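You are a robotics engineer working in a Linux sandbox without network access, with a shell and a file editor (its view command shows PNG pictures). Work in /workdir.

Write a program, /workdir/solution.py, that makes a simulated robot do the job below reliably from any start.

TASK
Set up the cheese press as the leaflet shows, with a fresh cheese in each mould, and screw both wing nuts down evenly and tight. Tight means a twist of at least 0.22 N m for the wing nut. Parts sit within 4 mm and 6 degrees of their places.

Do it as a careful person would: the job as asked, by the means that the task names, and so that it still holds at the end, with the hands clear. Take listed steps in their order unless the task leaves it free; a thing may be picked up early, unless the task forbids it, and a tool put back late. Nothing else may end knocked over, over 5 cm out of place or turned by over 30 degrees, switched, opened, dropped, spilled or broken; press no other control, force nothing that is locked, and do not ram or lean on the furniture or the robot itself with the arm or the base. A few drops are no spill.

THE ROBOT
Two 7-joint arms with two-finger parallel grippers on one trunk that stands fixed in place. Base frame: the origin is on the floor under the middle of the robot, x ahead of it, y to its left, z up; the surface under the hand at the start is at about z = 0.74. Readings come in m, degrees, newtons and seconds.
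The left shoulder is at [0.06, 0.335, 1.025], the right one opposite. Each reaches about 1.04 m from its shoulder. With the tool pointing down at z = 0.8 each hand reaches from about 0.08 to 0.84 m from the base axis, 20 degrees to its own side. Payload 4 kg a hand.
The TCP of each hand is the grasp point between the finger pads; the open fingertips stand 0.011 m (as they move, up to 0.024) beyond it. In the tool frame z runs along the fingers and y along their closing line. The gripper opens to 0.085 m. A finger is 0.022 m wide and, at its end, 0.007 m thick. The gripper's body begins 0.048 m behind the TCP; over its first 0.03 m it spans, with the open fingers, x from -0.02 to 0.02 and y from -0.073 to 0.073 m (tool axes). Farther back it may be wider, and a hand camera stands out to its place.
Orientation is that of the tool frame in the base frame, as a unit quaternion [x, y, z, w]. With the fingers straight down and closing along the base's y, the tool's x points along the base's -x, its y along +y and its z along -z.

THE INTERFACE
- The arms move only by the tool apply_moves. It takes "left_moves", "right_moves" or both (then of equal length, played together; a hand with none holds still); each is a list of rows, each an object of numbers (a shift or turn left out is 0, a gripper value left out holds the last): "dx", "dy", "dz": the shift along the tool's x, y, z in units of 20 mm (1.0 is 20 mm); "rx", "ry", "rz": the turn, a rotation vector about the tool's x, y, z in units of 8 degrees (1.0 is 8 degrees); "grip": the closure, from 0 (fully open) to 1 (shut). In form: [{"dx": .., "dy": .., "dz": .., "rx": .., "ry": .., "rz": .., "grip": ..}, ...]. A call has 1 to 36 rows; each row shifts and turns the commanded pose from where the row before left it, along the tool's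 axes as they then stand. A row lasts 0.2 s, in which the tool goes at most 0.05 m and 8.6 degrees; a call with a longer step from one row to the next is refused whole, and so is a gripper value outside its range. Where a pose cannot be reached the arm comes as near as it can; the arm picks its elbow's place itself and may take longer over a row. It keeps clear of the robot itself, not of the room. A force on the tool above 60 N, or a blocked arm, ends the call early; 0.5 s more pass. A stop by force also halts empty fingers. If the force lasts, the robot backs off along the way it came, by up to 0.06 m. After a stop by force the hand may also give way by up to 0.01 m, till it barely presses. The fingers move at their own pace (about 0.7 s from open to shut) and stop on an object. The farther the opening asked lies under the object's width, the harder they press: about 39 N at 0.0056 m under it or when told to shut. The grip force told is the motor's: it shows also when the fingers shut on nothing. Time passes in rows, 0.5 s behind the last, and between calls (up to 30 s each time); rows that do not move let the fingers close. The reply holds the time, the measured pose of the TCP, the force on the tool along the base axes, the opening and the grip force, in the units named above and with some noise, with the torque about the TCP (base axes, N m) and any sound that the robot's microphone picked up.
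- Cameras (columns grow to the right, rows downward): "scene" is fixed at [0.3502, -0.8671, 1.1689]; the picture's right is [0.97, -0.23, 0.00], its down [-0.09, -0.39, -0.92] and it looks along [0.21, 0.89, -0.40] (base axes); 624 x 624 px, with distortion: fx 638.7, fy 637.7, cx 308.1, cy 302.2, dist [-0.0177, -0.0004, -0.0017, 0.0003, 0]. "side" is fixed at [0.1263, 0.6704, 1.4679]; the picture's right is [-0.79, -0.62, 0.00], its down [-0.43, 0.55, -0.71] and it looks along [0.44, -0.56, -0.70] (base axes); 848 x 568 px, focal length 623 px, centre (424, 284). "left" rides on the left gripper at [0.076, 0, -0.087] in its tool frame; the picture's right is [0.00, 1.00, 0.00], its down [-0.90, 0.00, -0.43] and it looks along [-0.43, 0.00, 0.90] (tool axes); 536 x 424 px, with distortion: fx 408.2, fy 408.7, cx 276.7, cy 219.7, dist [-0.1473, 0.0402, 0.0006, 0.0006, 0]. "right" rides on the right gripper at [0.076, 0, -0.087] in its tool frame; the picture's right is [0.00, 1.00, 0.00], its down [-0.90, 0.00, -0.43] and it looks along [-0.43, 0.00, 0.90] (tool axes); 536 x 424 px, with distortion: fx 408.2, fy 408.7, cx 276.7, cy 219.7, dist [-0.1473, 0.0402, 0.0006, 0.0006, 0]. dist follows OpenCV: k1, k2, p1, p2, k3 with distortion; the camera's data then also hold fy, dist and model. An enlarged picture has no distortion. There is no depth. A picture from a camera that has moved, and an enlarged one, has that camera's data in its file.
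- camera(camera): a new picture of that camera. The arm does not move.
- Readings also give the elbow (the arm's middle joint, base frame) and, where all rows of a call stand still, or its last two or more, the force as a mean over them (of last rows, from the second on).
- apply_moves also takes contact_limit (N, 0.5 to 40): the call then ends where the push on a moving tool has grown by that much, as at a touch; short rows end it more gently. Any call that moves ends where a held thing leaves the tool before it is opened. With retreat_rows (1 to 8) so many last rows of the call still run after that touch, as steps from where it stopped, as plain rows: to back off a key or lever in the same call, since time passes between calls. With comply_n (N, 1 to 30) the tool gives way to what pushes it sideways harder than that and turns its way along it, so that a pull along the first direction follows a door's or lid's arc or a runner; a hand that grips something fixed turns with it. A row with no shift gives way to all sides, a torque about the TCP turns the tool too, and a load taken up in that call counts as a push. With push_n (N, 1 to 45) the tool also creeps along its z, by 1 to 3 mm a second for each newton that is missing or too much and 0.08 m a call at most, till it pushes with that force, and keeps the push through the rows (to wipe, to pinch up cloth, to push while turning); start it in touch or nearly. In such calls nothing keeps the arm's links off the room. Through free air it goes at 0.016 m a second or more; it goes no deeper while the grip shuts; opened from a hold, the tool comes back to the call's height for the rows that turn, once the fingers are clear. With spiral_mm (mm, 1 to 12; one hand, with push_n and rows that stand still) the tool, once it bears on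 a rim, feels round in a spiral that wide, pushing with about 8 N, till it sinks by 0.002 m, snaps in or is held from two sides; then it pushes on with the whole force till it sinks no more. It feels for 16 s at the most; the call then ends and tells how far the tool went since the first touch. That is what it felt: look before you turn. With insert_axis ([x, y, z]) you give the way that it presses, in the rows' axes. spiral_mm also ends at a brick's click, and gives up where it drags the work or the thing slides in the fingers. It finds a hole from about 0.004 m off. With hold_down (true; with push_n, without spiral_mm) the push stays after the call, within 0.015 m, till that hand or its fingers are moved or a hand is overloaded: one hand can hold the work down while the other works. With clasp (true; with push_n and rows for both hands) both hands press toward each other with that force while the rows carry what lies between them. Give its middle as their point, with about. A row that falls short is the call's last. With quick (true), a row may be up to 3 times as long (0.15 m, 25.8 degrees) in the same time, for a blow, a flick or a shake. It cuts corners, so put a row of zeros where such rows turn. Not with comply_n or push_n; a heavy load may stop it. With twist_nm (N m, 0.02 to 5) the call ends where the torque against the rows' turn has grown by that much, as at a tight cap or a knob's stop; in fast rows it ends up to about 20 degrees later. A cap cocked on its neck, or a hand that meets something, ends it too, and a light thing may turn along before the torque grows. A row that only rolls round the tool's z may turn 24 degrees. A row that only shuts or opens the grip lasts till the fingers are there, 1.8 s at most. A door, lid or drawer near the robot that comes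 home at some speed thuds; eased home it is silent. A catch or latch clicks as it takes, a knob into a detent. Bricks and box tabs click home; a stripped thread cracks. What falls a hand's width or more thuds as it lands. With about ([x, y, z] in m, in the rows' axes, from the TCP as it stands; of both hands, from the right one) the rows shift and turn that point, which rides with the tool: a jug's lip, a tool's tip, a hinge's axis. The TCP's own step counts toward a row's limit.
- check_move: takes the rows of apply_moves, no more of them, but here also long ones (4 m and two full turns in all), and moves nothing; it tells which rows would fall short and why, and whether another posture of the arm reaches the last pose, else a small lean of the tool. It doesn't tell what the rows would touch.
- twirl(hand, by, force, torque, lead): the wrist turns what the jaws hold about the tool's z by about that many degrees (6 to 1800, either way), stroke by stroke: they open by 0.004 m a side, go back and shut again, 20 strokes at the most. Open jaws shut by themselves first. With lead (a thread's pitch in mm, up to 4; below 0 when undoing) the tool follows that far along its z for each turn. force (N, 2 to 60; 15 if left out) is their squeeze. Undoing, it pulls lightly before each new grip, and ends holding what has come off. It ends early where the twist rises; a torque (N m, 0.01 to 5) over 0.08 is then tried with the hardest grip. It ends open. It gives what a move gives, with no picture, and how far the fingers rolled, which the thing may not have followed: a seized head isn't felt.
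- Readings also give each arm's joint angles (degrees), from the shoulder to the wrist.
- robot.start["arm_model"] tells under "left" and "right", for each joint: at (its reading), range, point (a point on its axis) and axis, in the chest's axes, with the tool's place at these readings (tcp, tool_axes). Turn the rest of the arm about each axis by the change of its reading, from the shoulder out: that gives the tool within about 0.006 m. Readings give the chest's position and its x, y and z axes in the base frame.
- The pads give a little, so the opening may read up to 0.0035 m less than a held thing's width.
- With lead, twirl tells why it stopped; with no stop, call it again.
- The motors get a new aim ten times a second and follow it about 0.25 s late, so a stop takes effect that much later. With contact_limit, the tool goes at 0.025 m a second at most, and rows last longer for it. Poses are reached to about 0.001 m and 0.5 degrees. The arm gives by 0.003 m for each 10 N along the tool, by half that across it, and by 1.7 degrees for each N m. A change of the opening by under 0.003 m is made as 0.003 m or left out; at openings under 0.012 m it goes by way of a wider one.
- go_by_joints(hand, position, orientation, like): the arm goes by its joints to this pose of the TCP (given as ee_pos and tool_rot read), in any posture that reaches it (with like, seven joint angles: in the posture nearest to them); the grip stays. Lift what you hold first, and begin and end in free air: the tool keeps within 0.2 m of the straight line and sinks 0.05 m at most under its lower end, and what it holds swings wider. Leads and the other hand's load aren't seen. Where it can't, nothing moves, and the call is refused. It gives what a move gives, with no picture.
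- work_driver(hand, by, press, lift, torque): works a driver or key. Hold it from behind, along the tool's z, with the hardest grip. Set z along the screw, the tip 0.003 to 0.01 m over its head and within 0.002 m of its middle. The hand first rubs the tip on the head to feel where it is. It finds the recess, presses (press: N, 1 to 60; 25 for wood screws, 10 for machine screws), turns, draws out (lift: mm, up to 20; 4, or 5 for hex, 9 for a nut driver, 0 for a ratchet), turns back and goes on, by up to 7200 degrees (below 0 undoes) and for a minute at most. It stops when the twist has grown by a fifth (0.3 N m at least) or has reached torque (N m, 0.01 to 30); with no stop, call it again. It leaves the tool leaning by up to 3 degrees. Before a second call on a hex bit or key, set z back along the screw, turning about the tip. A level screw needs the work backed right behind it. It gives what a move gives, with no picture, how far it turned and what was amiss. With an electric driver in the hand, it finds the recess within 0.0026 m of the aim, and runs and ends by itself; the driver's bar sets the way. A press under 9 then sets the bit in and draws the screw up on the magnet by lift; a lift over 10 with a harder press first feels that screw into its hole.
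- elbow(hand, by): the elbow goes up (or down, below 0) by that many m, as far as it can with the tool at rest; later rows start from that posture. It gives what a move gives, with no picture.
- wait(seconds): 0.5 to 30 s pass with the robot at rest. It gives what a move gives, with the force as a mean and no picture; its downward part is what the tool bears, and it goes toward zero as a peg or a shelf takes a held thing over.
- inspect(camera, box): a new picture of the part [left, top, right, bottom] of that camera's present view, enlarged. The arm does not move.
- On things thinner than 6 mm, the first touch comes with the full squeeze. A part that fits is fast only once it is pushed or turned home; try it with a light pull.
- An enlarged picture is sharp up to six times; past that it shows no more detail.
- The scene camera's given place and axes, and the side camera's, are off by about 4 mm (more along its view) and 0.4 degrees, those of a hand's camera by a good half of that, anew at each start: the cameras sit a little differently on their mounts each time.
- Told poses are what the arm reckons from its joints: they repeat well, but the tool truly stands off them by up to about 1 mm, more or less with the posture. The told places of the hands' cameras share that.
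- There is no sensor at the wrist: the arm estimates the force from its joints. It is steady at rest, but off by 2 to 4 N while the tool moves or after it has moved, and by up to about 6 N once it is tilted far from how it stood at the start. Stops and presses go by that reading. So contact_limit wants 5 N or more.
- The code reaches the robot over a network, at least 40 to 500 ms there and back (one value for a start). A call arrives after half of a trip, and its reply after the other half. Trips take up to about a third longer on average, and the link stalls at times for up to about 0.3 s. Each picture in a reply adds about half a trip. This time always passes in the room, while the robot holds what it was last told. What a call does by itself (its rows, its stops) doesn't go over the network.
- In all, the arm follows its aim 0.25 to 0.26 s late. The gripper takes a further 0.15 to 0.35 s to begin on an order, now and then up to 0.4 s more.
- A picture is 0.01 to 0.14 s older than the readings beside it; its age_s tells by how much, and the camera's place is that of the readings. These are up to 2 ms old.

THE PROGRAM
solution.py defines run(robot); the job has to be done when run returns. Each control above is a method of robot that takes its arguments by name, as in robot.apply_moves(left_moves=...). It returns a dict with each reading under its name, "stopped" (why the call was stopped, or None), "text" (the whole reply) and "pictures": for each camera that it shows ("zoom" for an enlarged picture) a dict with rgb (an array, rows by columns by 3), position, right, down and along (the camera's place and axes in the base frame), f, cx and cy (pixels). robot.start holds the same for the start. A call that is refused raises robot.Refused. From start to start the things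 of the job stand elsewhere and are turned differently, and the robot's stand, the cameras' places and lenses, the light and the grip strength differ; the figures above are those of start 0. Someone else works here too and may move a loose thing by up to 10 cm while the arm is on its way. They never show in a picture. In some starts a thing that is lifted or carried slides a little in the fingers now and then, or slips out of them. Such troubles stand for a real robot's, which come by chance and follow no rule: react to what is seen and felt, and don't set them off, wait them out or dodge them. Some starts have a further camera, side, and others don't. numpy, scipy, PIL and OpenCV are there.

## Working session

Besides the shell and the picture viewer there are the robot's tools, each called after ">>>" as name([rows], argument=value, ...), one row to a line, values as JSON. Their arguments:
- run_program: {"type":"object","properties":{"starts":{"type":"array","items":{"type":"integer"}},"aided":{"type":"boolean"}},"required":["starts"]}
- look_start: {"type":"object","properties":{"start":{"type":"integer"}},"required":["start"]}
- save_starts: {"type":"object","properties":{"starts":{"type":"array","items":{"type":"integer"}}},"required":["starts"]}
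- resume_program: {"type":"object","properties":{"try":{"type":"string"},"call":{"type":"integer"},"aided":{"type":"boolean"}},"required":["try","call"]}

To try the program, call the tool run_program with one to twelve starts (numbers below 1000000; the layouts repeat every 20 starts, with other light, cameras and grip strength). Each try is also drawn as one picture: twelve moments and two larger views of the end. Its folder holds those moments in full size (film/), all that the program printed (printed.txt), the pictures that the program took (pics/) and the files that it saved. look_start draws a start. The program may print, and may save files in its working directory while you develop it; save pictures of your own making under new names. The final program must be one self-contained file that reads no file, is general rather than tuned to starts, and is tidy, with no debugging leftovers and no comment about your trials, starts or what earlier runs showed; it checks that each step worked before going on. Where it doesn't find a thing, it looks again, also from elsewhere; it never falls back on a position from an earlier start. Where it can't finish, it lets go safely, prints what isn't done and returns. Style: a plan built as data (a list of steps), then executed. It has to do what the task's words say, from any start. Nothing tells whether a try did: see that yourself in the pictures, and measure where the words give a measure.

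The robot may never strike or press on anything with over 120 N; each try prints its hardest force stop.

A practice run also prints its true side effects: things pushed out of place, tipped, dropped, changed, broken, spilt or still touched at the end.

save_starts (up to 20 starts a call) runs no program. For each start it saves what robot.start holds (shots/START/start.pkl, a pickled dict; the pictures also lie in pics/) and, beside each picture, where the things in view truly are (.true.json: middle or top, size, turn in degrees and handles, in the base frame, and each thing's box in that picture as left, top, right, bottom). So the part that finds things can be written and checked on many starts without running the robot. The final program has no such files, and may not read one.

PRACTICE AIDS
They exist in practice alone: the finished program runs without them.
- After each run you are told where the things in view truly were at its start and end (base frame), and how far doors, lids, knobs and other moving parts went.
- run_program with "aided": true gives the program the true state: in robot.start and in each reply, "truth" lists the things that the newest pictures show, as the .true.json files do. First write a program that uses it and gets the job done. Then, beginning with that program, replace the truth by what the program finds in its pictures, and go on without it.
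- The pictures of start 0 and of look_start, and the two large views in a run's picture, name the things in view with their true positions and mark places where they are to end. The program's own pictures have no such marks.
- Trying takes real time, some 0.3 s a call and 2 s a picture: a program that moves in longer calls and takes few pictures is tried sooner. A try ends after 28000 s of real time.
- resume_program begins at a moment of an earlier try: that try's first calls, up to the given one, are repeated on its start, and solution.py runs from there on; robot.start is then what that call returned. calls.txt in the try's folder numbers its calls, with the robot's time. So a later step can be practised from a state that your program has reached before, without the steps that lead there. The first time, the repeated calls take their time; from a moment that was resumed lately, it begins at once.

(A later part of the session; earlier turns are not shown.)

>>> run_program(starts=[0,1,3,4,6,7,10,12,13,16,18,19], aided=true)

```text
start 0: the program ran to its end; ended at 38 s after 32 calls; force stops 0; side effects: none; picture: runs/010_start0/film.png
truly, at the start (base frame, m): cheese press base middle [0.609, 0.029, 0.819], turned -89.0 degrees; whey pan middle [0.471, 0.118, 0.75], turned -93.0 degrees; draining board middle [0.448, -0.094, 0.758], turned -96.0 degrees; cheese mould middle [0.457, 0.278, 0.765], turned -74.0 degrees; fresh cheese middle [0.504, 0.411, 0.762], turned -9.0 degrees; follower middle [0.749, 0.202, 0.755], turned -89.0 degrees; pusher block middle [0.7, -0.249, 0.755], turned 70.0 degrees; washer middle [0.609, -0.221, 0.759], turned -87.0 degrees; cheese mould middle [0.598, 0.394, 0.765], turned -21.0 degrees;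 fresh cheese middle [0.583, 0.232, 0.762], turned -120.0 degrees; follower middle [0.429, 0.428, 0.755], turned 78.0 degrees; pusher block middle [0.534, -0.27, 0.755], turned -80.0 degrees; washer middle [0.611, -0.271, 0.759], turned -87.0 degrees; crossbar middle [0.751, -0.016, 0.75], turned 90.0 degrees; wing nut middle [0.715, -0.353, 0.749], turned 65.0 degrees; wing nut middle [0.536, -0.405, 0.749], turned 165.0 degrees
truly, at the end (base frame, m): cheese press base middle [0.609, 0.029, 0.819], turned -89.0 degrees; whey pan middle [0.471, 0.118, 0.75], turned -93.0 degrees; draining board middle [0.448, -0.094, 0.758], turned -96.0 degrees; cheese mould middle [0.457, 0.278, 0.765], turned -74.0 degrees; fresh cheese middle [0.504, 0.411, 0.762], turned -9.0 degrees; follower middle [0.749, 0.202, 0.755], turned -89.0 degrees; pusher block middle [0.7, -0.249, 0.755], turned 70.0 degrees; washer middle [0.609, -0.221, 0.759], turned -87.0 degrees; cheese mould middle [0.598, 0.394, 0.765], turned -21.0 degrees; fresh cheese middle [0.583, 0.232, 0.762], turned -120.0 degrees; follower middle [0.429, 0.428, 0.755], turned 78.0 degrees; pusher block middle [0.534, -0.27, 0.755], turned -80.0 degrees; washer middle [0.611, -0.271, 0.759], turned -87.0 degrees; crossbar middle [0.751, -0.016, 0.75], turned 90.0 degrees; wing nut middle [0.715, -0.353, 0.749], turned 65.0 degrees; wing nut middle [0.536, -0.405, 0.749], turned 165.0 degrees

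start 1: the program ran to its end; ended at 43 s after 32 calls; force stops 0; side effects: none; picture: runs/010_start1/film.png
truly, at the start (base frame, m): cheese press base middle [0.53, 0.068, 0.819], turned -88.0 degrees; whey pan middle [0.386, 0.236, 0.75], turned -89.0 degrees; draining board middle [0.36, -0.175, 0.758], turned 111.0 degrees; cheese mould middle [0.535, 0.296, 0.765], turned 172.0 degrees; fresh cheese middle [0.353, 0.467, 0.762], turned -154.0 degrees; follower middle [0.622, 0.306, 0.755], turned 160.0 degrees; pusher block middle [0.348, 0.057, 0.755], turned 130.0 degrees; washer middle [0.502, -0.131, 0.759], turned -80.0 degrees; cheese mould middle [0.669, 0.486, 0.765], turned -96.0 degrees; fresh cheese middle [0.444, 0.475, 0.762], turned -6.0 degrees; follower middle [0.488, 0.384, 0.755], turned -59.0 degrees; pusher block middle [0.648, -0.149, 0.755], turned 125.0 degrees; washer middle [0.511, -0.18, 0.759], turned -80.0 degrees; crossbar middle [0.74, -0.198, 0.75], turned 78.0 degrees; wing nut middle [0.566, -0.297, 0.749], turned 13.0 degrees; wing nut middle [0.486, -0.355, 0.749], turned -54.0 degrees
truly, at the end (base frame, m): cheese press base middle [0.53, 0.068, 0.819], turned -88.0 degrees; whey pan middle [0.386, 0.236, 0.75], turned -89.0 degrees; draining board middle [0.36, -0.175, 0.758], turned 111.0 degrees; cheese mould middle [0.535, 0.296, 0.765], turned 172.0 degrees; fresh cheese middle [0.353, 0.467, 0.762], turned -154.0 degrees; follower middle [0.622, 0.306, 0.755], turned 160.0 degrees; pusher block middle [0.348, 0.057, 0.755], turned 130.0 degrees; washer middle [0.502, -0.131, 0.759], turned -80.0 degrees; cheese mould middle [0.669, 0.486, 0.765], turned -96.0 degrees; fresh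 cheese middle [0.444, 0.475, 0.762], turned -6.0 degrees; follower middle [0.488, 0.384, 0.755], turned -59.0 degrees; pusher block middle [0.648, -0.149, 0.755], turned 125.0 degrees; washer middle [0.511, -0.18, 0.759], turned -80.0 degrees; crossbar middle [0.74, -0.198, 0.75], turned 78.0 degrees; wing nut middle [0.566, -0.297, 0.749], turned 13.0 degrees; wing nut middle [0.486, -0.355, 0.749], turned -54.0 degrees

start 3: the program ran to its end; ended at 53 s after 32 calls; force stops 0; side effects: none; picture: runs/010_start3/film.png
truly, at the start (base frame, m): cheese press base middle [0.645, 0.058, 0.819], turned -104.0 degrees; whey pan middle [0.466, 0.171, 0.75], turned -89.0 degrees; draining board middle [0.478, -0.038, 0.758], turned -92.0 degrees; cheese mould middle [0.473, 0.335, 0.765], turned 106.0 degrees; fresh cheese middle [0.566, 0.324, 0.762], turned 105.0 degrees; follower middle [0.707, 0.281, 0.755], turned 134.0 degrees; pusher block middle [0.498, -0.275, 0.755], turned 63.0 degrees; washer middle [0.58, -0.184, 0.759], turned -104.0 degrees; cheese mould middle [0.411, 0.478, 0.765], turned -75.0 degrees; fresh cheese middle [0.552, 0.467, 0.762], turned -109.0 degrees; follower middle [0.718, 0.431, 0.755], turned -52.0 degrees; pusher block middle [0.484, -0.176, 0.755], turned -62.0 degrees; washer middle [0.568, -0.233, 0.759], turned -104.0 degrees; crossbar middle [0.528, -0.377, 0.75], turned -9.0 degrees; wing nut middle [0.816, -0.134, 0.749], turned -77.0 degrees; wing nut middle [0.751, -0.188, 0.749], turned -75.0 degrees
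truly, at the end (base frame, m): cheese press base middle [0.645, 0.058, 0.819], turned -104.0 degrees; whey pan middle [0.466, 0.171, 0.75], turned -89.0 degrees; draining board middle [0.478, -0.038, 0.758], turned -92.0 degrees; cheese mould middle [0.473, 0.335, 0.765], turned 106.0 degrees; fresh cheese middle [0.566, 0.324, 0.762], turned 105.0 degrees; follower middle [0.707, 0.281, 0.755], turned 134.0 degrees; pusher block middle [0.498, -0.275, 0.755], turned 63.0 degrees; washer middle [0.58, -0.184, 0.759], turned -104.0 degrees; cheese mould middle [0.411, 0.478, 0.765], turned -75.0 degrees; fresh cheese middle [0.552, 0.467, 0.762], turned -109.0 degrees; follower middle [0.718, 0.431, 0.755], turned -52.0 degrees; pusher block middle [0.484, -0.176, 0.755], turned -62.0 degrees; washer middle [0.568, -0.233, 0.759], turned -104.0 degrees; crossbar middle [0.528, -0.377, 0.75], turned -9.0 degrees; wing nut middle [0.816, -0.134, 0.749], turned -77.0 degrees; wing nut middle [0.751, -0.188, 0.749], turned -75.0 degrees

start 4: the program ran to its end; ended at 47 s after 32 calls; force stops 0; side effects: none; picture: runs/010_start4/film.png
truly, at the start (base frame, m): cheese press base middle [0.554, 0.148, 0.819], turned -91.0 degrees; whey pan middle [0.368, 0.219, 0.75], turned -94.0 degrees; draining board middle [0.353, 0.02, 0.758], turned -92.0 degrees; cheese mould middle [0.339, 0.42, 0.765], turned 32.0 degrees; fresh cheese middle [0.646, 0.488, 0.762], turned 122.0 degrees; follower middle [0.648, 0.385, 0.755], turned 67.0 degrees; pusher block middle [0.344, -0.165, 0.755], turned -163.0 degrees; washer middle [0.505, -0.076, 0.759], turned -75.0 degrees; cheese mould middle [0.47, 0.489, 0.765], turned 74.0 degrees; fresh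 cheese middle [0.557, 0.524, 0.762], turned 154.0 degrees; follower middle [0.456, 0.376, 0.755], turned -20.0 degrees; pusher block middle [0.509, -0.233, 0.755], turned -22.0 degrees; washer middle [0.518, -0.125, 0.759], turned -75.0 degrees; crossbar middle [0.625, -0.226, 0.75], turned -104.0 degrees; wing nut middle [0.42, -0.13, 0.749], turned -26.0 degrees; wing nut middle [0.364, -0.288, 0.749], turned -90.0 degrees
truly, at the end (base frame, m): cheese press base middle [0.554, 0.148, 0.819], turned -91.0 degrees; whey pan middle [0.368, 0.219, 0.75], turned -94.0 degrees; draining board middle [0.353, 0.02, 0.758], turned -92.0 degrees; cheese mould middle [0.339, 0.42, 0.765], turned 32.0 degrees; fresh cheese middle [0.646, 0.488, 0.762], turned 122.0 degrees; follower middle [0.648, 0.385, 0.755], turned 67.0 degrees; pusher block middle [0.344, -0.165, 0.755], turned -163.0 degrees; washer middle [0.505, -0.076, 0.759], turned -75.0 degrees; cheese mould middle [0.47, 0.489, 0.765], turned 74.0 degrees; fresh cheese middle [0.557, 0.524, 0.762], turned 154.0 degrees; follower middle [0.456, 0.376, 0.755], turned -20.0 degrees; pusher block middle [0.509, -0.233, 0.755], turned -22.0 degrees; washer middle [0.518, -0.125, 0.759], turned -75.0 degrees; crossbar middle [0.625, -0.226, 0.75], turned -104.0 degrees; wing nut middle [0.42, -0.13, 0.749], turned -26.0 degrees; wing nut middle [0.364, -0.288, 0.749], turned -90.0 degrees

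start 6: the program ran to its end; ended at 45 s after 32 calls; force stops 0; side effects: none; picture: runs/010_start6/film.png
truly, at the start (base frame, m): cheese press base middle [0.549, 0.104, 0.819], turned -81.0 degrees; whey pan middle [0.354, 0.25, 0.75], turned 94.0 degrees; draining board middle [0.349, 0.012, 0.758], turned 91.0 degrees; cheese mould middle [0.443, 0.431, 0.765], turned 3.0 degrees; fresh cheese middle [0.498, 0.315, 0.762], turned -146.0 degrees; follower middle [0.614, 0.414, 0.755], turned -77.0 degrees; pusher block middle [0.318, -0.143, 0.755], turned 92.0 degrees; washer middle [0.508, -0.136, 0.759], turned -87.0 degrees; cheese mould middle [0.339, 0.499, 0.765], turned -50.0 degrees; fresh cheese middle [0.435, 0.529, 0.762], turned 45.0 degrees; follower middle [0.535, 0.442, 0.755], turned -106.0 degrees; pusher block middle [0.328, -0.307, 0.755], turned -36.0 degrees; washer middle [0.511, -0.186, 0.759], turned -87.0 degrees; crossbar middle [0.607, -0.223, 0.75], turned 91.0 degrees; wing nut middle [0.389, -0.202, 0.749], turned 33.0 degrees; wing nut middle [0.464, -0.267, 0.749], turned 152.0 degrees
truly, at the end (base frame, m): cheese press base middle [0.549, 0.104, 0.819], turned -81.0 degrees; whey pan middle [0.354, 0.25, 0.75], turned 94.0 degrees; draining board middle [0.349, 0.012, 0.758], turned 91.0 degrees; cheese mould middle [0.443, 0.431, 0.765], turned 3.0 degrees; fresh cheese middle [0.498, 0.315, 0.762], turned -146.0 degrees; follower middle [0.614, 0.414, 0.755], turned -77.0 degrees; pusher block middle [0.318, -0.143, 0.755], turned 92.0 degrees; washer middle [0.508, -0.136, 0.759], turned -87.0 degrees; cheese mould middle [0.339, 0.499, 0.765], turned -50.0 degrees; fresh cheese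 middle [0.435, 0.529, 0.762], turned 45.0 degrees; follower middle [0.535, 0.442, 0.755], turned -106.0 degrees; pusher block middle [0.328, -0.307, 0.755], turned -36.0 degrees; washer middle [0.511, -0.186, 0.759], turned -87.0 degrees; crossbar middle [0.607, -0.223, 0.75], turned 91.0 degrees; wing nut middle [0.389, -0.202, 0.749], turned 33.0 degrees; wing nut middle [0.464, -0.267, 0.749], turned 152.0 degrees

start 7: the program ran to its end; ended at 37 s after 32 calls; force stops 0; side effects: none; picture: runs/010_start7/film.png
truly, at the start (base frame, m): cheese press base middle [0.694, 0.082, 0.819], turned -86.0 degrees; whey pan middle [0.512, 0.159, 0.75], turned -98.0 degrees; draining board middle [0.499, -0.07, 0.758], turned -80.0 degrees; cheese mould middle [0.439, 0.324, 0.765], turned -93.0 degrees; fresh cheese middle [0.596, 0.322, 0.762], turned -123.0 degrees; follower middle [0.469, 0.421, 0.755], turned 160.0 degrees; pusher block middle [0.493, -0.244, 0.755], turned 177.0 degrees; washer middle [0.595, -0.14, 0.759], turned -90.0 degrees; cheese mould middle [0.476, 0.517, 0.765], turned -149.0 degrees; fresh cheese middle [0.691, 0.311, 0.762], turned -113.0 degrees; follower middle [0.583, 0.428, 0.755], turned 128.0 degrees; pusher block middle [0.66, -0.121, 0.755], turned 10.0 degrees; washer middle [0.595, -0.19, 0.759], turned -90.0 degrees; crossbar middle [0.8, -0.247, 0.75], turned -69.0 degrees; wing nut middle [0.628, -0.341, 0.749], turned -37.0 degrees; wing nut middle [0.603, -0.266, 0.749], turned -164.0 degrees
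truly, at the end (base frame, m): cheese press base middle [0.694, 0.082, 0.819], turned -86.0 degrees; whey pan middle [0.512, 0.159, 0.75], turned -98.0 degrees; draining board middle [0.499, -0.07, 0.758], turned -80.0 degrees; cheese mould middle [0.439, 0.324, 0.765], turned -93.0 degrees; fresh cheese middle [0.596, 0.322, 0.762], turned -123.0 degrees; follower middle [0.469, 0.421, 0.755], turned 160.0 degrees; pusher block middle [0.493, -0.244, 0.755], turned 177.0 degrees; washer middle [0.595, -0.14, 0.759], turned -90.0 degrees; cheese mould middle [0.476, 0.517, 0.765], turned -149.0 degrees; fresh cheese middle [0.691, 0.311, 0.762], turned -113.0 degrees; follower middle [0.583, 0.428, 0.755], turned 128.0 degrees; pusher block middle [0.66, -0.121, 0.755], turned 10.0 degrees; washer middle [0.595, -0.19, 0.759], turned -90.0 degrees; crossbar middle [0.8, -0.247, 0.75], turned -69.0 degrees; wing nut middle [0.628, -0.341, 0.749], turned -37.0 degrees; wing nut middle [0.603, -0.266, 0.749], turned -164.0 degrees

start 10: the program ran to its end; ended at 47 s after 32 calls; force stops 0; side effects: none; picture: runs/010_start10/film.png
truly, at the start (base frame, m): cheese press base middle [0.461, 0.017, 0.819], turned -92.0 degrees; whey pan middle [0.297, 0.094, 0.75], turned -86.0 degrees; draining board middle [0.306, -0.156, 0.758], turned -91.0 degrees; cheese mould middle [0.291, 0.25, 0.765], turned -169.0 degrees; fresh cheese middle [0.589, 0.157, 0.762], turned -4.0 degrees; follower middle [0.545, 0.302, 0.755], turned -87.0 degrees; pusher block middle [0.376, -0.396, 0.755], turned -174.0 degrees; washer middle [0.433, -0.182, 0.759], turned -92.0 degrees; cheese mould middle [0.385, 0.27, 0.765], turned -97.0 degrees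; fresh cheese middle [0.317, 0.442, 0.762], turned -127.0 degrees; follower middle [0.406, 0.427, 0.755], turned 21.0 degrees; pusher block middle [0.283, -0.33, 0.755], turned 173.0 degrees; washer middle [0.431, -0.232, 0.759], turned -92.0 degrees; crossbar middle [0.597, -0.159, 0.75], turned -99.0 degrees; wing nut middle [0.395, -0.328, 0.749], turned -120.0 degrees; wing nut middle [0.512, -0.203, 0.749], turned 11.0 degrees
truly, at the end (base frame, m): cheese press base middle [0.461, 0.017, 0.819], turned -92.0 degrees; whey pan middle [0.297, 0.094, 0.75], turned -86.0 degrees; draining board middle [0.306, -0.156, 0.758], turned -91.0 degrees; cheese mould middle [0.291, 0.25, 0.765], turned -169.0 degrees; fresh cheese middle [0.589, 0.157, 0.762], turned -4.0 degrees; follower middle [0.545, 0.302, 0.755], turned -87.0 degrees; pusher block middle [0.376, -0.396, 0.755], turned -174.0 degrees; washer middle [0.433, -0.182, 0.759], turned -92.0 degrees; cheese mould middle [0.385, 0.27, 0.765], turned -97.0 degrees; fresh cheese middle [0.317, 0.442, 0.762], turned -127.0 degrees; follower middle [0.406, 0.427, 0.755], turned 21.0 degrees; pusher block middle [0.283, -0.33, 0.755], turned 173.0 degrees; washer middle [0.431, -0.232, 0.759], turned -92.0 degrees; crossbar middle [0.597, -0.159, 0.75], turned -99.0 degrees; wing nut middle [0.395, -0.328, 0.749], turned -120.0 degrees; wing nut middle [0.512, -0.203, 0.749], turned 11.0 degrees

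start 12: the program ran to its end; ended at 41 s after 32 calls; force stops 0; side effects: none; picture: runs/010_start12/film.png
truly, at the start (base frame, m): cheese press base middle [0.62, -0.03, 0.819], turned -90.0 degrees; whey pan middle [0.464, 0.071, 0.75], turned -85.0 degrees; draining board middle [0.454, -0.137, 0.758], turned -80.0 degrees; cheese mould middle [0.465, 0.233, 0.765], turned -165.0 degrees; fresh cheese middle [0.644, 0.266, 0.762], turned 10.0 degrees; follower middle [0.587, 0.188, 0.755], turned -14.0 degrees; pusher block middle [0.587, -0.416, 0.755], turned -102.0 degrees; washer middle [0.598, -0.277, 0.759], turned -110.0 degrees; cheese mould middle [0.452, 0.349, 0.765], turned -102.0 degrees; fresh cheese middle [0.764, 0.363, 0.762], turned 33.0 degrees; follower middle [0.759, -0.063, 0.755], turned -136.0 degrees; pusher block middle [0.42, -0.343, 0.755], turned 115.0 degrees; washer middle [0.581, -0.324, 0.759], turned -110.0 degrees; crossbar middle [0.858, -0.287, 0.75], turned 178.0 degrees; wing nut middle [0.625, -0.475, 0.749], turned -169.0 degrees; wing nut middle [0.511, -0.323, 0.749], turned -80.0 degrees
truly, at the end (base frame, m): cheese press base middle [0.62, -0.03, 0.819], turned -90.0 degrees; whey pan middle [0.464, 0.071, 0.75], turned -85.0 degrees; draining board middle [0.454, -0.137, 0.758], turned -80.0 degrees; cheese mould middle [0.465, 0.233, 0.765], turned -165.0 degrees; fresh cheese middle [0.644, 0.266, 0.762], turned 10.0 degrees; follower middle [0.587, 0.188, 0.755], turned -14.0 degrees; pusher block middle [0.587, -0.416, 0.755], turned -102.0 degrees; washer middle [0.598, -0.277, 0.759], turned -110.0 degrees; cheese mould middle [0.452, 0.349, 0.765], turned -102.0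 degrees; fresh cheese middle [0.764, 0.363, 0.762], turned 33.0 degrees; follower middle [0.759, -0.063, 0.755], turned -136.0 degrees; pusher block middle [0.42, -0.343, 0.755], turned 115.0 degrees; washer middle [0.581, -0.324, 0.759], turned -110.0 degrees; crossbar middle [0.858, -0.287, 0.75], turned 178.0 degrees; wing nut middle [0.625, -0.475, 0.749], turned -169.0 degrees; wing nut middle [0.511, -0.323, 0.749], turned -80.0 degrees

start 13: the program ran to its end; ended at 42 s after 32 calls; force stops 0; side effects: none; picture: runs/010_start13/film.png
truly, at the start (base frame, m): cheese press base middle [0.615, 0.049, 0.819], turned -90.0 degrees; whey pan middle [0.447, 0.128, 0.75], turned -88.0 degrees; draining board middle [0.447, -0.106, 0.758], turned -96.0 degrees; cheese mould middle [0.736, 0.399, 0.765], turned -167.0 degrees; fresh cheese middle [0.544, 0.279, 0.762], turned 57.0 degrees; follower middle [0.655, 0.289, 0.755], turned 101.0 degrees; pusher block middle [0.452, -0.409, 0.755], turned 58.0 degrees; washer middle [0.57, -0.188, 0.759], turned -75.0 degrees; cheese mould middle [0.465, 0.371, 0.765], turned 175.0 degrees; fresh cheese middle [0.761, 0.192, 0.762], turned -80.0 degrees; follower middle [0.571, 0.425, 0.755], turned 126.0 degrees; pusher block middle [0.671, -0.139, 0.755], turned 56.0 degrees; washer middle [0.583, -0.236, 0.759], turned -75.0 degrees; crossbar middle [0.753, -0.042, 0.75], turned -91.0 degrees; wing nut middle [0.493, -0.314, 0.749], turned -98.0 degrees; wing nut middle [0.7, -0.261, 0.749], turned -33.0 degrees
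truly, at the end (base frame, m): cheese press base middle [0.615, 0.049, 0.819], turned -90.0 degrees; whey pan middle [0.447, 0.128, 0.75], turned -88.0 degrees; draining board middle [0.447, -0.106, 0.758], turned -96.0 degrees; cheese mould middle [0.736, 0.399, 0.765], turned -167.0 degrees; fresh cheese middle [0.544, 0.279, 0.762], turned 57.0 degrees; follower middle [0.655, 0.289, 0.755], turned 101.0 degrees; pusher block middle [0.452, -0.409, 0.755], turned 58.0 degrees; washer middle [0.57, -0.188, 0.759], turned -75.0 degrees; cheese mould middle [0.465, 0.371, 0.765], turned 175.0 degrees; fresh cheese middle [0.761, 0.192, 0.762], turned -80.0 degrees; follower middle [0.571, 0.425, 0.755], turned 126.0 degrees; pusher block middle [0.671, -0.139, 0.755], turned 56.0 degrees; washer middle [0.583, -0.236, 0.759], turned -75.0 degrees; crossbar middle [0.753, -0.042, 0.75], turned -91.0 degrees; wing nut middle [0.493, -0.314, 0.749], turned -98.0 degrees; wing nut middle [0.7, -0.261, 0.749], turned -33.0 degrees

start 16: the program ran to its end; ended at 45 s after 32 calls; force stops 0; side effects: none; picture: runs/010_start16/film.png
truly, at the start (base frame, m): cheese press base middle [0.519, 0.002, 0.819], turned -95.0 degrees; whey pan middle [0.359, 0.103, 0.75], turned -89.0 degrees; draining board middle [0.37, -0.09, 0.758], turned -90.0 degrees; cheese mould middle [0.318, 0.291, 0.765], turned -81.0 degrees; fresh cheese middle [0.47, 0.414, 0.762], turned -119.0 degrees; follower middle [0.614, 0.239, 0.755], turned -121.0 degrees; pusher block middle [0.447, -0.229, 0.755], turned -144.0 degrees; washer middle [0.547, -0.22, 0.759], turned -67.0 degrees; cheese mould middle [0.366, 0.379, 0.765], turned 105.0 degrees;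 fresh cheese middle [0.41, 0.269, 0.762], turned -101.0 degrees; follower middle [0.589, 0.354, 0.755], turned -21.0 degrees; pusher block middle [0.459, -0.386, 0.755], turned -151.0 degrees; washer middle [0.566, -0.266, 0.759], turned -67.0 degrees; crossbar middle [0.658, -0.305, 0.75], turned 88.0 degrees; wing nut middle [0.379, -0.456, 0.749], turned -125.0 degrees; wing nut middle [0.682, -0.125, 0.749], turned -51.0 degrees
truly, at the end (base frame, m): cheese press base middle [0.519, 0.002, 0.819], turned -95.0 degrees; whey pan middle [0.359, 0.103, 0.75], turned -89.0 degrees; draining board middle [0.37, -0.09, 0.758], turned -90.0 degrees; cheese mould middle [0.318, 0.291, 0.765], turned -81.0 degrees; fresh cheese middle [0.47, 0.414, 0.762], turned -119.0 degrees; follower middle [0.614, 0.239, 0.755], turned -121.0 degrees; pusher block middle [0.447, -0.229, 0.755], turned -144.0 degrees; washer middle [0.547, -0.22, 0.759], turned -67.0 degrees; cheese mould middle [0.366, 0.379, 0.765], turned 105.0 degrees; fresh cheese middle [0.41, 0.269, 0.762], turned -101.0 degrees; follower middle [0.589, 0.354, 0.755], turned -21.0 degrees; pusher block middle [0.459, -0.386, 0.755], turned -151.0 degrees; washer middle [0.566, -0.266, 0.759], turned -67.0 degrees; crossbar middle [0.658, -0.305, 0.75], turned 88.0 degrees; wing nut middle [0.379, -0.456, 0.749], turned -125.0 degrees; wing nut middle [0.682, -0.125, 0.749], turned -51.0 degrees

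start 18: the program ran to its end; ended at 44 s after 32 calls; force stops 0; side effects: none; picture: runs/010_start18/film.png
truly, at the start (base frame, m): cheese press base middle [0.697, 0.06, 0.819], turned 109.0 degrees; whey pan middle [0.516, 0.045, 0.75], turned -87.0 degrees; draining board middle [0.51, -0.173, 0.758], turned -99.0 degrees; cheese mould middle [0.467, 0.277, 0.765], turned 154.0 degrees; fresh cheese middle [0.725, 0.373, 0.762], turned -69.0 degrees; follower middle [0.641, 0.387, 0.755], turned 163.0 degrees; pusher block middle [0.543, -0.37, 0.755], turned -25.0 degrees; washer middle [0.754, -0.158, 0.759], turned -126.0 degrees; cheese mould middle [0.592, 0.291, 0.765], turned 129.0 degrees; fresh cheese middle [0.494, 0.383, 0.762], turned 1.0 degrees; follower middle [0.72, 0.275, 0.755], turned -35.0 degrees; pusher block middle [0.543, -0.46, 0.755], turned 151.0 degrees; washer middle [0.724, -0.198, 0.759], turned -126.0 degrees; crossbar middle [0.761, -0.397, 0.75], turned 82.0 degrees; wing nut middle [0.855, -0.227, 0.749], turned -105.0 degrees; wing nut middle [0.648, -0.393, 0.749], turned 53.0 degrees
truly, at the end (base frame, m): cheese press base middle [0.697, 0.06, 0.819], turned 109.0 degrees; whey pan middle [0.516, 0.045, 0.75], turned -87.0 degrees; draining board middle [0.51, -0.173, 0.758], turned -99.0 degrees; cheese mould middle [0.467, 0.277, 0.765], turned 154.0 degrees; fresh cheese middle [0.725, 0.373, 0.762], turned -69.0 degrees; follower middle [0.641, 0.387, 0.755], turned 163.0 degrees; pusher block middle [0.543, -0.37, 0.755], turned -25.0 degrees; washer middle [0.754, -0.158, 0.759], turned -126.0 degrees; cheese mould middle [0.592, 0.291, 0.765], turned 129.0 degrees; fresh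 cheese middle [0.494, 0.383, 0.762], turned 1.0 degrees; follower middle [0.72, 0.275, 0.755], turned -35.0 degrees; pusher block middle [0.543, -0.46, 0.755], turned 151.0 degrees; washer middle [0.724, -0.198, 0.759], turned -126.0 degrees; crossbar middle [0.761, -0.397, 0.75], turned 82.0 degrees; wing nut middle [0.855, -0.227, 0.749], turned -105.0 degrees; wing nut middle [0.648, -0.393, 0.749], turned 53.0 degrees

start 19: the program ran to its end; ended at 44 s after 32 calls; force stops 0; side effects: none; picture: runs/010_start19/film.png
truly, at the start (base frame, m): cheese press base middle [0.512, 0.06, 0.819], turned -92.0 degrees; whey pan middle [0.343, 0.154, 0.75], turned -89.0 degrees; draining board middle [0.37, -0.04, 0.758], turned -90.0 degrees; cheese mould middle [0.333, 0.337, 0.765], turned 63.0 degrees; fresh cheese middle [0.425, 0.415, 0.762], turned 165.0 degrees; follower middle [0.648, 0.044, 0.755], turned -137.0 degrees; pusher block middle [0.309, -0.167, 0.755], turned -174.0 degrees; washer middle [0.467, -0.18, 0.759], turned -95.0 degrees; cheese mould middle [0.638, 0.268, 0.765], turned 160.0 degrees; fresh cheese middle [0.662, 0.367, 0.762], turned 164.0 degrees; follower middle [0.443, 0.498, 0.755], turned -16.0 degrees; pusher block middle [0.538, -0.132, 0.755], turned 145.0 degrees; washer middle [0.462, -0.23, 0.759], turned -95.0 degrees; crossbar middle [0.683, -0.21, 0.75], turned -81.0 degrees; wing nut middle [0.373, -0.299, 0.749], turned -147.0 degrees; wing nut middle [0.523, -0.405, 0.749], turned -51.0 degrees
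truly, at the end (base frame, m): cheese press base middle [0.512, 0.06, 0.819], turned -92.0 degrees; whey pan middle [0.343, 0.154, 0.75], turned -89.0 degrees; draining board middle [0.37, -0.04, 0.758], turned -90.0 degrees; cheese mould middle [0.333, 0.337, 0.765], turned 63.0 degrees; fresh cheese middle [0.425, 0.415, 0.762], turned 165.0 degrees; follower middle [0.648, 0.044, 0.755], turned -137.0 degrees; pusher block middle [0.309, -0.167, 0.755], turned -174.0 degrees; washer middle [0.467, -0.18, 0.759], turned -95.0 degrees; cheese mould middle [0.638, 0.268, 0.765], turned 160.0 degrees; fresh cheese middle [0.662, 0.367, 0.762], turned 164.0 degrees; follower middle [0.443, 0.498, 0.755], turned -16.0 degrees; pusher block middle [0.538, -0.132, 0.755], turned 145.0 degrees; washer middle [0.462, -0.23, 0.759], turned -95.0 degrees; crossbar middle [0.683, -0.21, 0.75], turned -81.0 degrees; wing nut middle [0.373, -0.299, 0.749], turned -147.0 degrees; wing nut middle [0.523, -0.405, 0.749], turned -51.0 degrees
```

```bash
cd /workdir; ls dev runs; wc -l dev/*.py
```

```text
dev:
e1.py
e2.py
e3.py
e4.py
e5.py
e6.py
e7.py
e8.py
g1.py
g2.py
g3.py
lib0.py
lib1.py
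m1.png
m2.png
m3.png
mont.py

runs:
002_start0
003_start0
004_start0
005_start0
006_start14
006_start15
006_start6
007_start0
008_start0
009_start0
010_start0
010_start1
010_start10
010_start12
010_start13
010_start16
010_start18
010_start19
010_start3
010_start4
010_start6
010_start7
   12 dev/e1.py
   37 dev/e2.py
   58 dev/e3.py
   18 dev/e4.py
   45 dev/e5.py
   25 dev/e6.py
   17 dev/e7.py
   14 dev/e8.py
    7 dev/g1.py
   21 dev/g2.py
   13 dev/g3.py
   58 dev/lib0.py
   68 dev/lib1.py
   15 dev/mont.py
  408 total
```

```bash
cd /workdir; cat dev/lib1.py; cat dev/e8.py; cat dev/mont.py
```

```text
import numpy as np, cv2, pickle
from scipy.spatial.transform import Rotation as Rot
np.set_printoptions(precision=4, suppress=True, linewidth=170)
DOWN = np.diag([-1.0, 1.0, -1.0]); UP = np.array([0, 0, 1.0])
def rz(d): return Rot.from_euler("z", d, degrees=True).as_matrix()
def ry(d): return Rot.from_euler("y", d, degrees=True).as_matrix()
def down(yaw, pitch=0.0): return rz(yaw) @ ry(pitch) @ DOWN
def wrap(a, period=360.0): return (a + period / 2) % period - period / 2
def fold(a): return wrap(a, 180)
def ext(w): return 0.024 - 0.057 + np.sqrt(0.057**2 - max(w/2 - 0.0063, 0)**2)
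def G(w): return float(np.clip(1 - w / 0.0853, 0, 1))
CAM = np.array([0.076, 0, -0.087]); CAMZ = np.array([-0.43, 0, 0.903])
def things(r, name): return [t for t in r["truth"] if t["name"] == name]
def near(r, name, p): return min(things(r, name), key=lambda t: np.linalg.norm(np.array(t["centre"])[:2] - np.asarray(p)[:2]))
def split(R):
    axis = np.cross(-UP, R[:, 2]); s = np.linalg.norm(axis)
    lean = axis / max(s, 1e-9) * np.arctan2(s, -R[2, 2])
    x = -(Rot.from_rotvec(-lean).as_matrix() @ R)[:, 0]
    return np.degrees(np.arctan2(x[1], x[0])), lean
class Hand:
    def __init__(s, robot, name):
        s.robot, s.name = robot, name; s.side = 1 if name == "left" else -1; s.sh = np.array([0.06, 0.335 * s.side, 1.025])
        s.take(robot.start if name + "_ee_pos" in robot.start else robot.wait(seconds=0.5)); s.sync()
    def sync(s): s.cp, s.cR, s.n = s.p.copy(), s.R.copy(), 1
    def take(s, r):
        n = s.name; s.r = r
        if n + "_ee_pos" in r:
            s.p = np.array(r[n + "_ee_pos"]); s.R = Rot.from_quat(r[n + "_tool_rot"]).as_matrix()
            s.F = np.array(r[n + "_ft_force"]); s.T = np.array(r[n + "_ft_torque"]); s.w = r[n + "_grip_width"]; s.f = r[n + "_finger_force"]; s.q = np.array(r[n + "_joint angles"])
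        return r
    def radial(s, p, R):
        d = p - 0.3094 * R[:, 2] - s.sh; return np.degrees(np.arctan2(d[1], d[0]))
    def heading(s, p, R): return wrap(split(R)[0] - s.radial(p, R) - 180)
    def path(s, p, R, step, turn, short=False):
        (y0, l0), (y1, l1) = split(s.cR), split(R)
        q = -s.side * s.q[6]; h0 = q + wrap(s.heading(s.cp, s.cR) - q)
        dy = s.heading(p, R) - h0 + s.radial(p, R) - s.radial(s.cp, s.cR)
        if short or abs(wrap(y1 - y0)) < 10: dy = wrap(y1 - y0)
        n = max(1, int(np.ceil(max(np.linalg.norm(p - s.cp) / step, np.hypot(dy, np.degrees(np.linalg.norm(l1 - l0))) / turn))))
        return [(s.cp + (p - s.cp) * t, Rot.from_rotvec(l0 + (l1 - l0) * t).as_matrix() @ down(y0 + dy * t)) for t in np.arange(1, n + 1) / n]
    def rows(s, poses):
        out, p0, R0 = [], s.cp, s.cR
        for p, R in poses:
            v = np.r_[R0.T @ (p - p0) / 0.02, np.degrees(Rot.from_matrix(R0.T @ R).as_rotvec()) / 8]
            out.append(dict(zip(("dx", "dy", "dz", "rx", "ry", "rz"), map(float, v)))); p0, R0 = p, R
        return out
    def raw(s, rows, **kw):
        r = s.take(s.robot.apply_moves(**{s.name + "_moves": rows}, **kw)); s.sync(); return r
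    def play(s, poses, free=True, **kw):
        for i in range(0, len(poses), 36):
            part = poses[i:i + 36]
            r = s.take(s.robot.apply_moves(**{s.name + "_moves": s.rows(part)}, **kw)); s.cp, s.cR = part[-1]
            s.err = np.r_[(s.p - s.cp) * 1000, np.degrees(Rot.from_matrix(s.R @ s.cR.T).as_rotvec())]
            if r["stopped"]: print("STOP", r["stopped"][:110]); s.sync(); break
            if np.linalg.norm(s.err[:3]) > 4: print("SHORT", s.err); s.sync(); break
            if free:
                s.n = min(s.n + 1, 4); s.cp = s.cp + (s.p - s.cp) / s.n; s.cR = Rot.from_rotvec(np.radians(s.err[3:]) / s.n).as_matrix() @ s.cR
        return r
    def go(s, p=None, R=None, step=0.045, turn=8.0, short=False, **kw):
        return s.play(s.path(s.cp if p is None else np.asarray(p, float), s.cR if R is None else R, step, turn, short), **kw)
    def grip(s, g): return s.take(s.robot.apply_moves(**{s.name + "_moves": [{"grip": float(g)}]}))
    def pic(s): return s.robot.camera(camera=s.name)
    def zoom(s, k, u=276.7, v=219.7):
        return s.robot.inspect(camera=s.name, box=[int(u - 268 / k), int(v - 212 / k), int(u + 268 / k), int(min(424,v + 212 / k))])
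    def show(s, tag=""): print(tag, "p", s.p, "F", s.F, "T", s.T, "w", s.w, "f", s.f, "q7", s.q[6], "t", s.r.get("clock"))
def travel(h, p, R, z=0.97):
    if h.p[2] < z - 0.01: h.go(np.r_[h.cp[:2], z])
    h.go(np.r_[p[:2], z], R); h.go(p, R)
def run(robot):
    L, H = Hand(robot, "left"), Hand(robot, "right"); log = []
    def keep(tag, h, r):
        log.append(dict(tag=tag, hand=h.name, pic=list(r["pictures"].values())[0], p=h.p, R=h.R, w=h.w, q=h.q))
    R = down(180, 25.5)
    for h in (L, H):
        h.go(np.r_[h.p[:2], 1.09])
    for h in (L, H):
        for x, y in ((0.40, 0.14), (0.68, 0.14), (0.68, 0.42), (0.40, 0.42)):
            h.go(np.array([x, y * h.side, 1.19]) - R @ CAM, R); keep("survey", h, h.pic())
        for w in (0.0, 0.02, 0.04):
            h.grip(G(w)); keep("fingers", h, h.zoom(2.6, 276.7, 310))
        h.grip(0)
    pickle.dump((log, robot.start["truth"]), open("log.pkl", "wb"))
import sys, cv2, numpy as np
def mont(files, out, cols, w):
    ims=[]
    for f in files:
        im=cv2.imread(f) if isinstance(f,str) else f
        if im is None: im=np.zeros((100,100,3),np.uint8)
        h=int(im.shape[0]*w/im.shape[1]); im=cv2.resize(im,(w,h),interpolation=cv2.INTER_AREA if w<im.shape[1] else cv2.INTER_CUBIC)
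        if isinstance(f,str): cv2.putText(im,'/'.join(f.split('/')[-3:]).replace('/pics',''),(3,12),0,0.4,(0,255,255),1)
        ims.append(im)
    H=max(i.shape[0] for i in ims)
    ims=[np.pad(i,((0,H-i.shape[0]),(0,0),(0,0))) for i in ims]
    while len(ims)%cols: ims.append(np.zeros_like(ims[0]))
    cv2.imwrite(out,np.vstack([np.hstack(ims[i:i+cols]) for i in range(0,len(ims),cols)]))
if __name__=='__main__':
    mont(sys.argv[4:],sys.argv[1],int(sys.argv[2]),int(sys.argv[3]))
```

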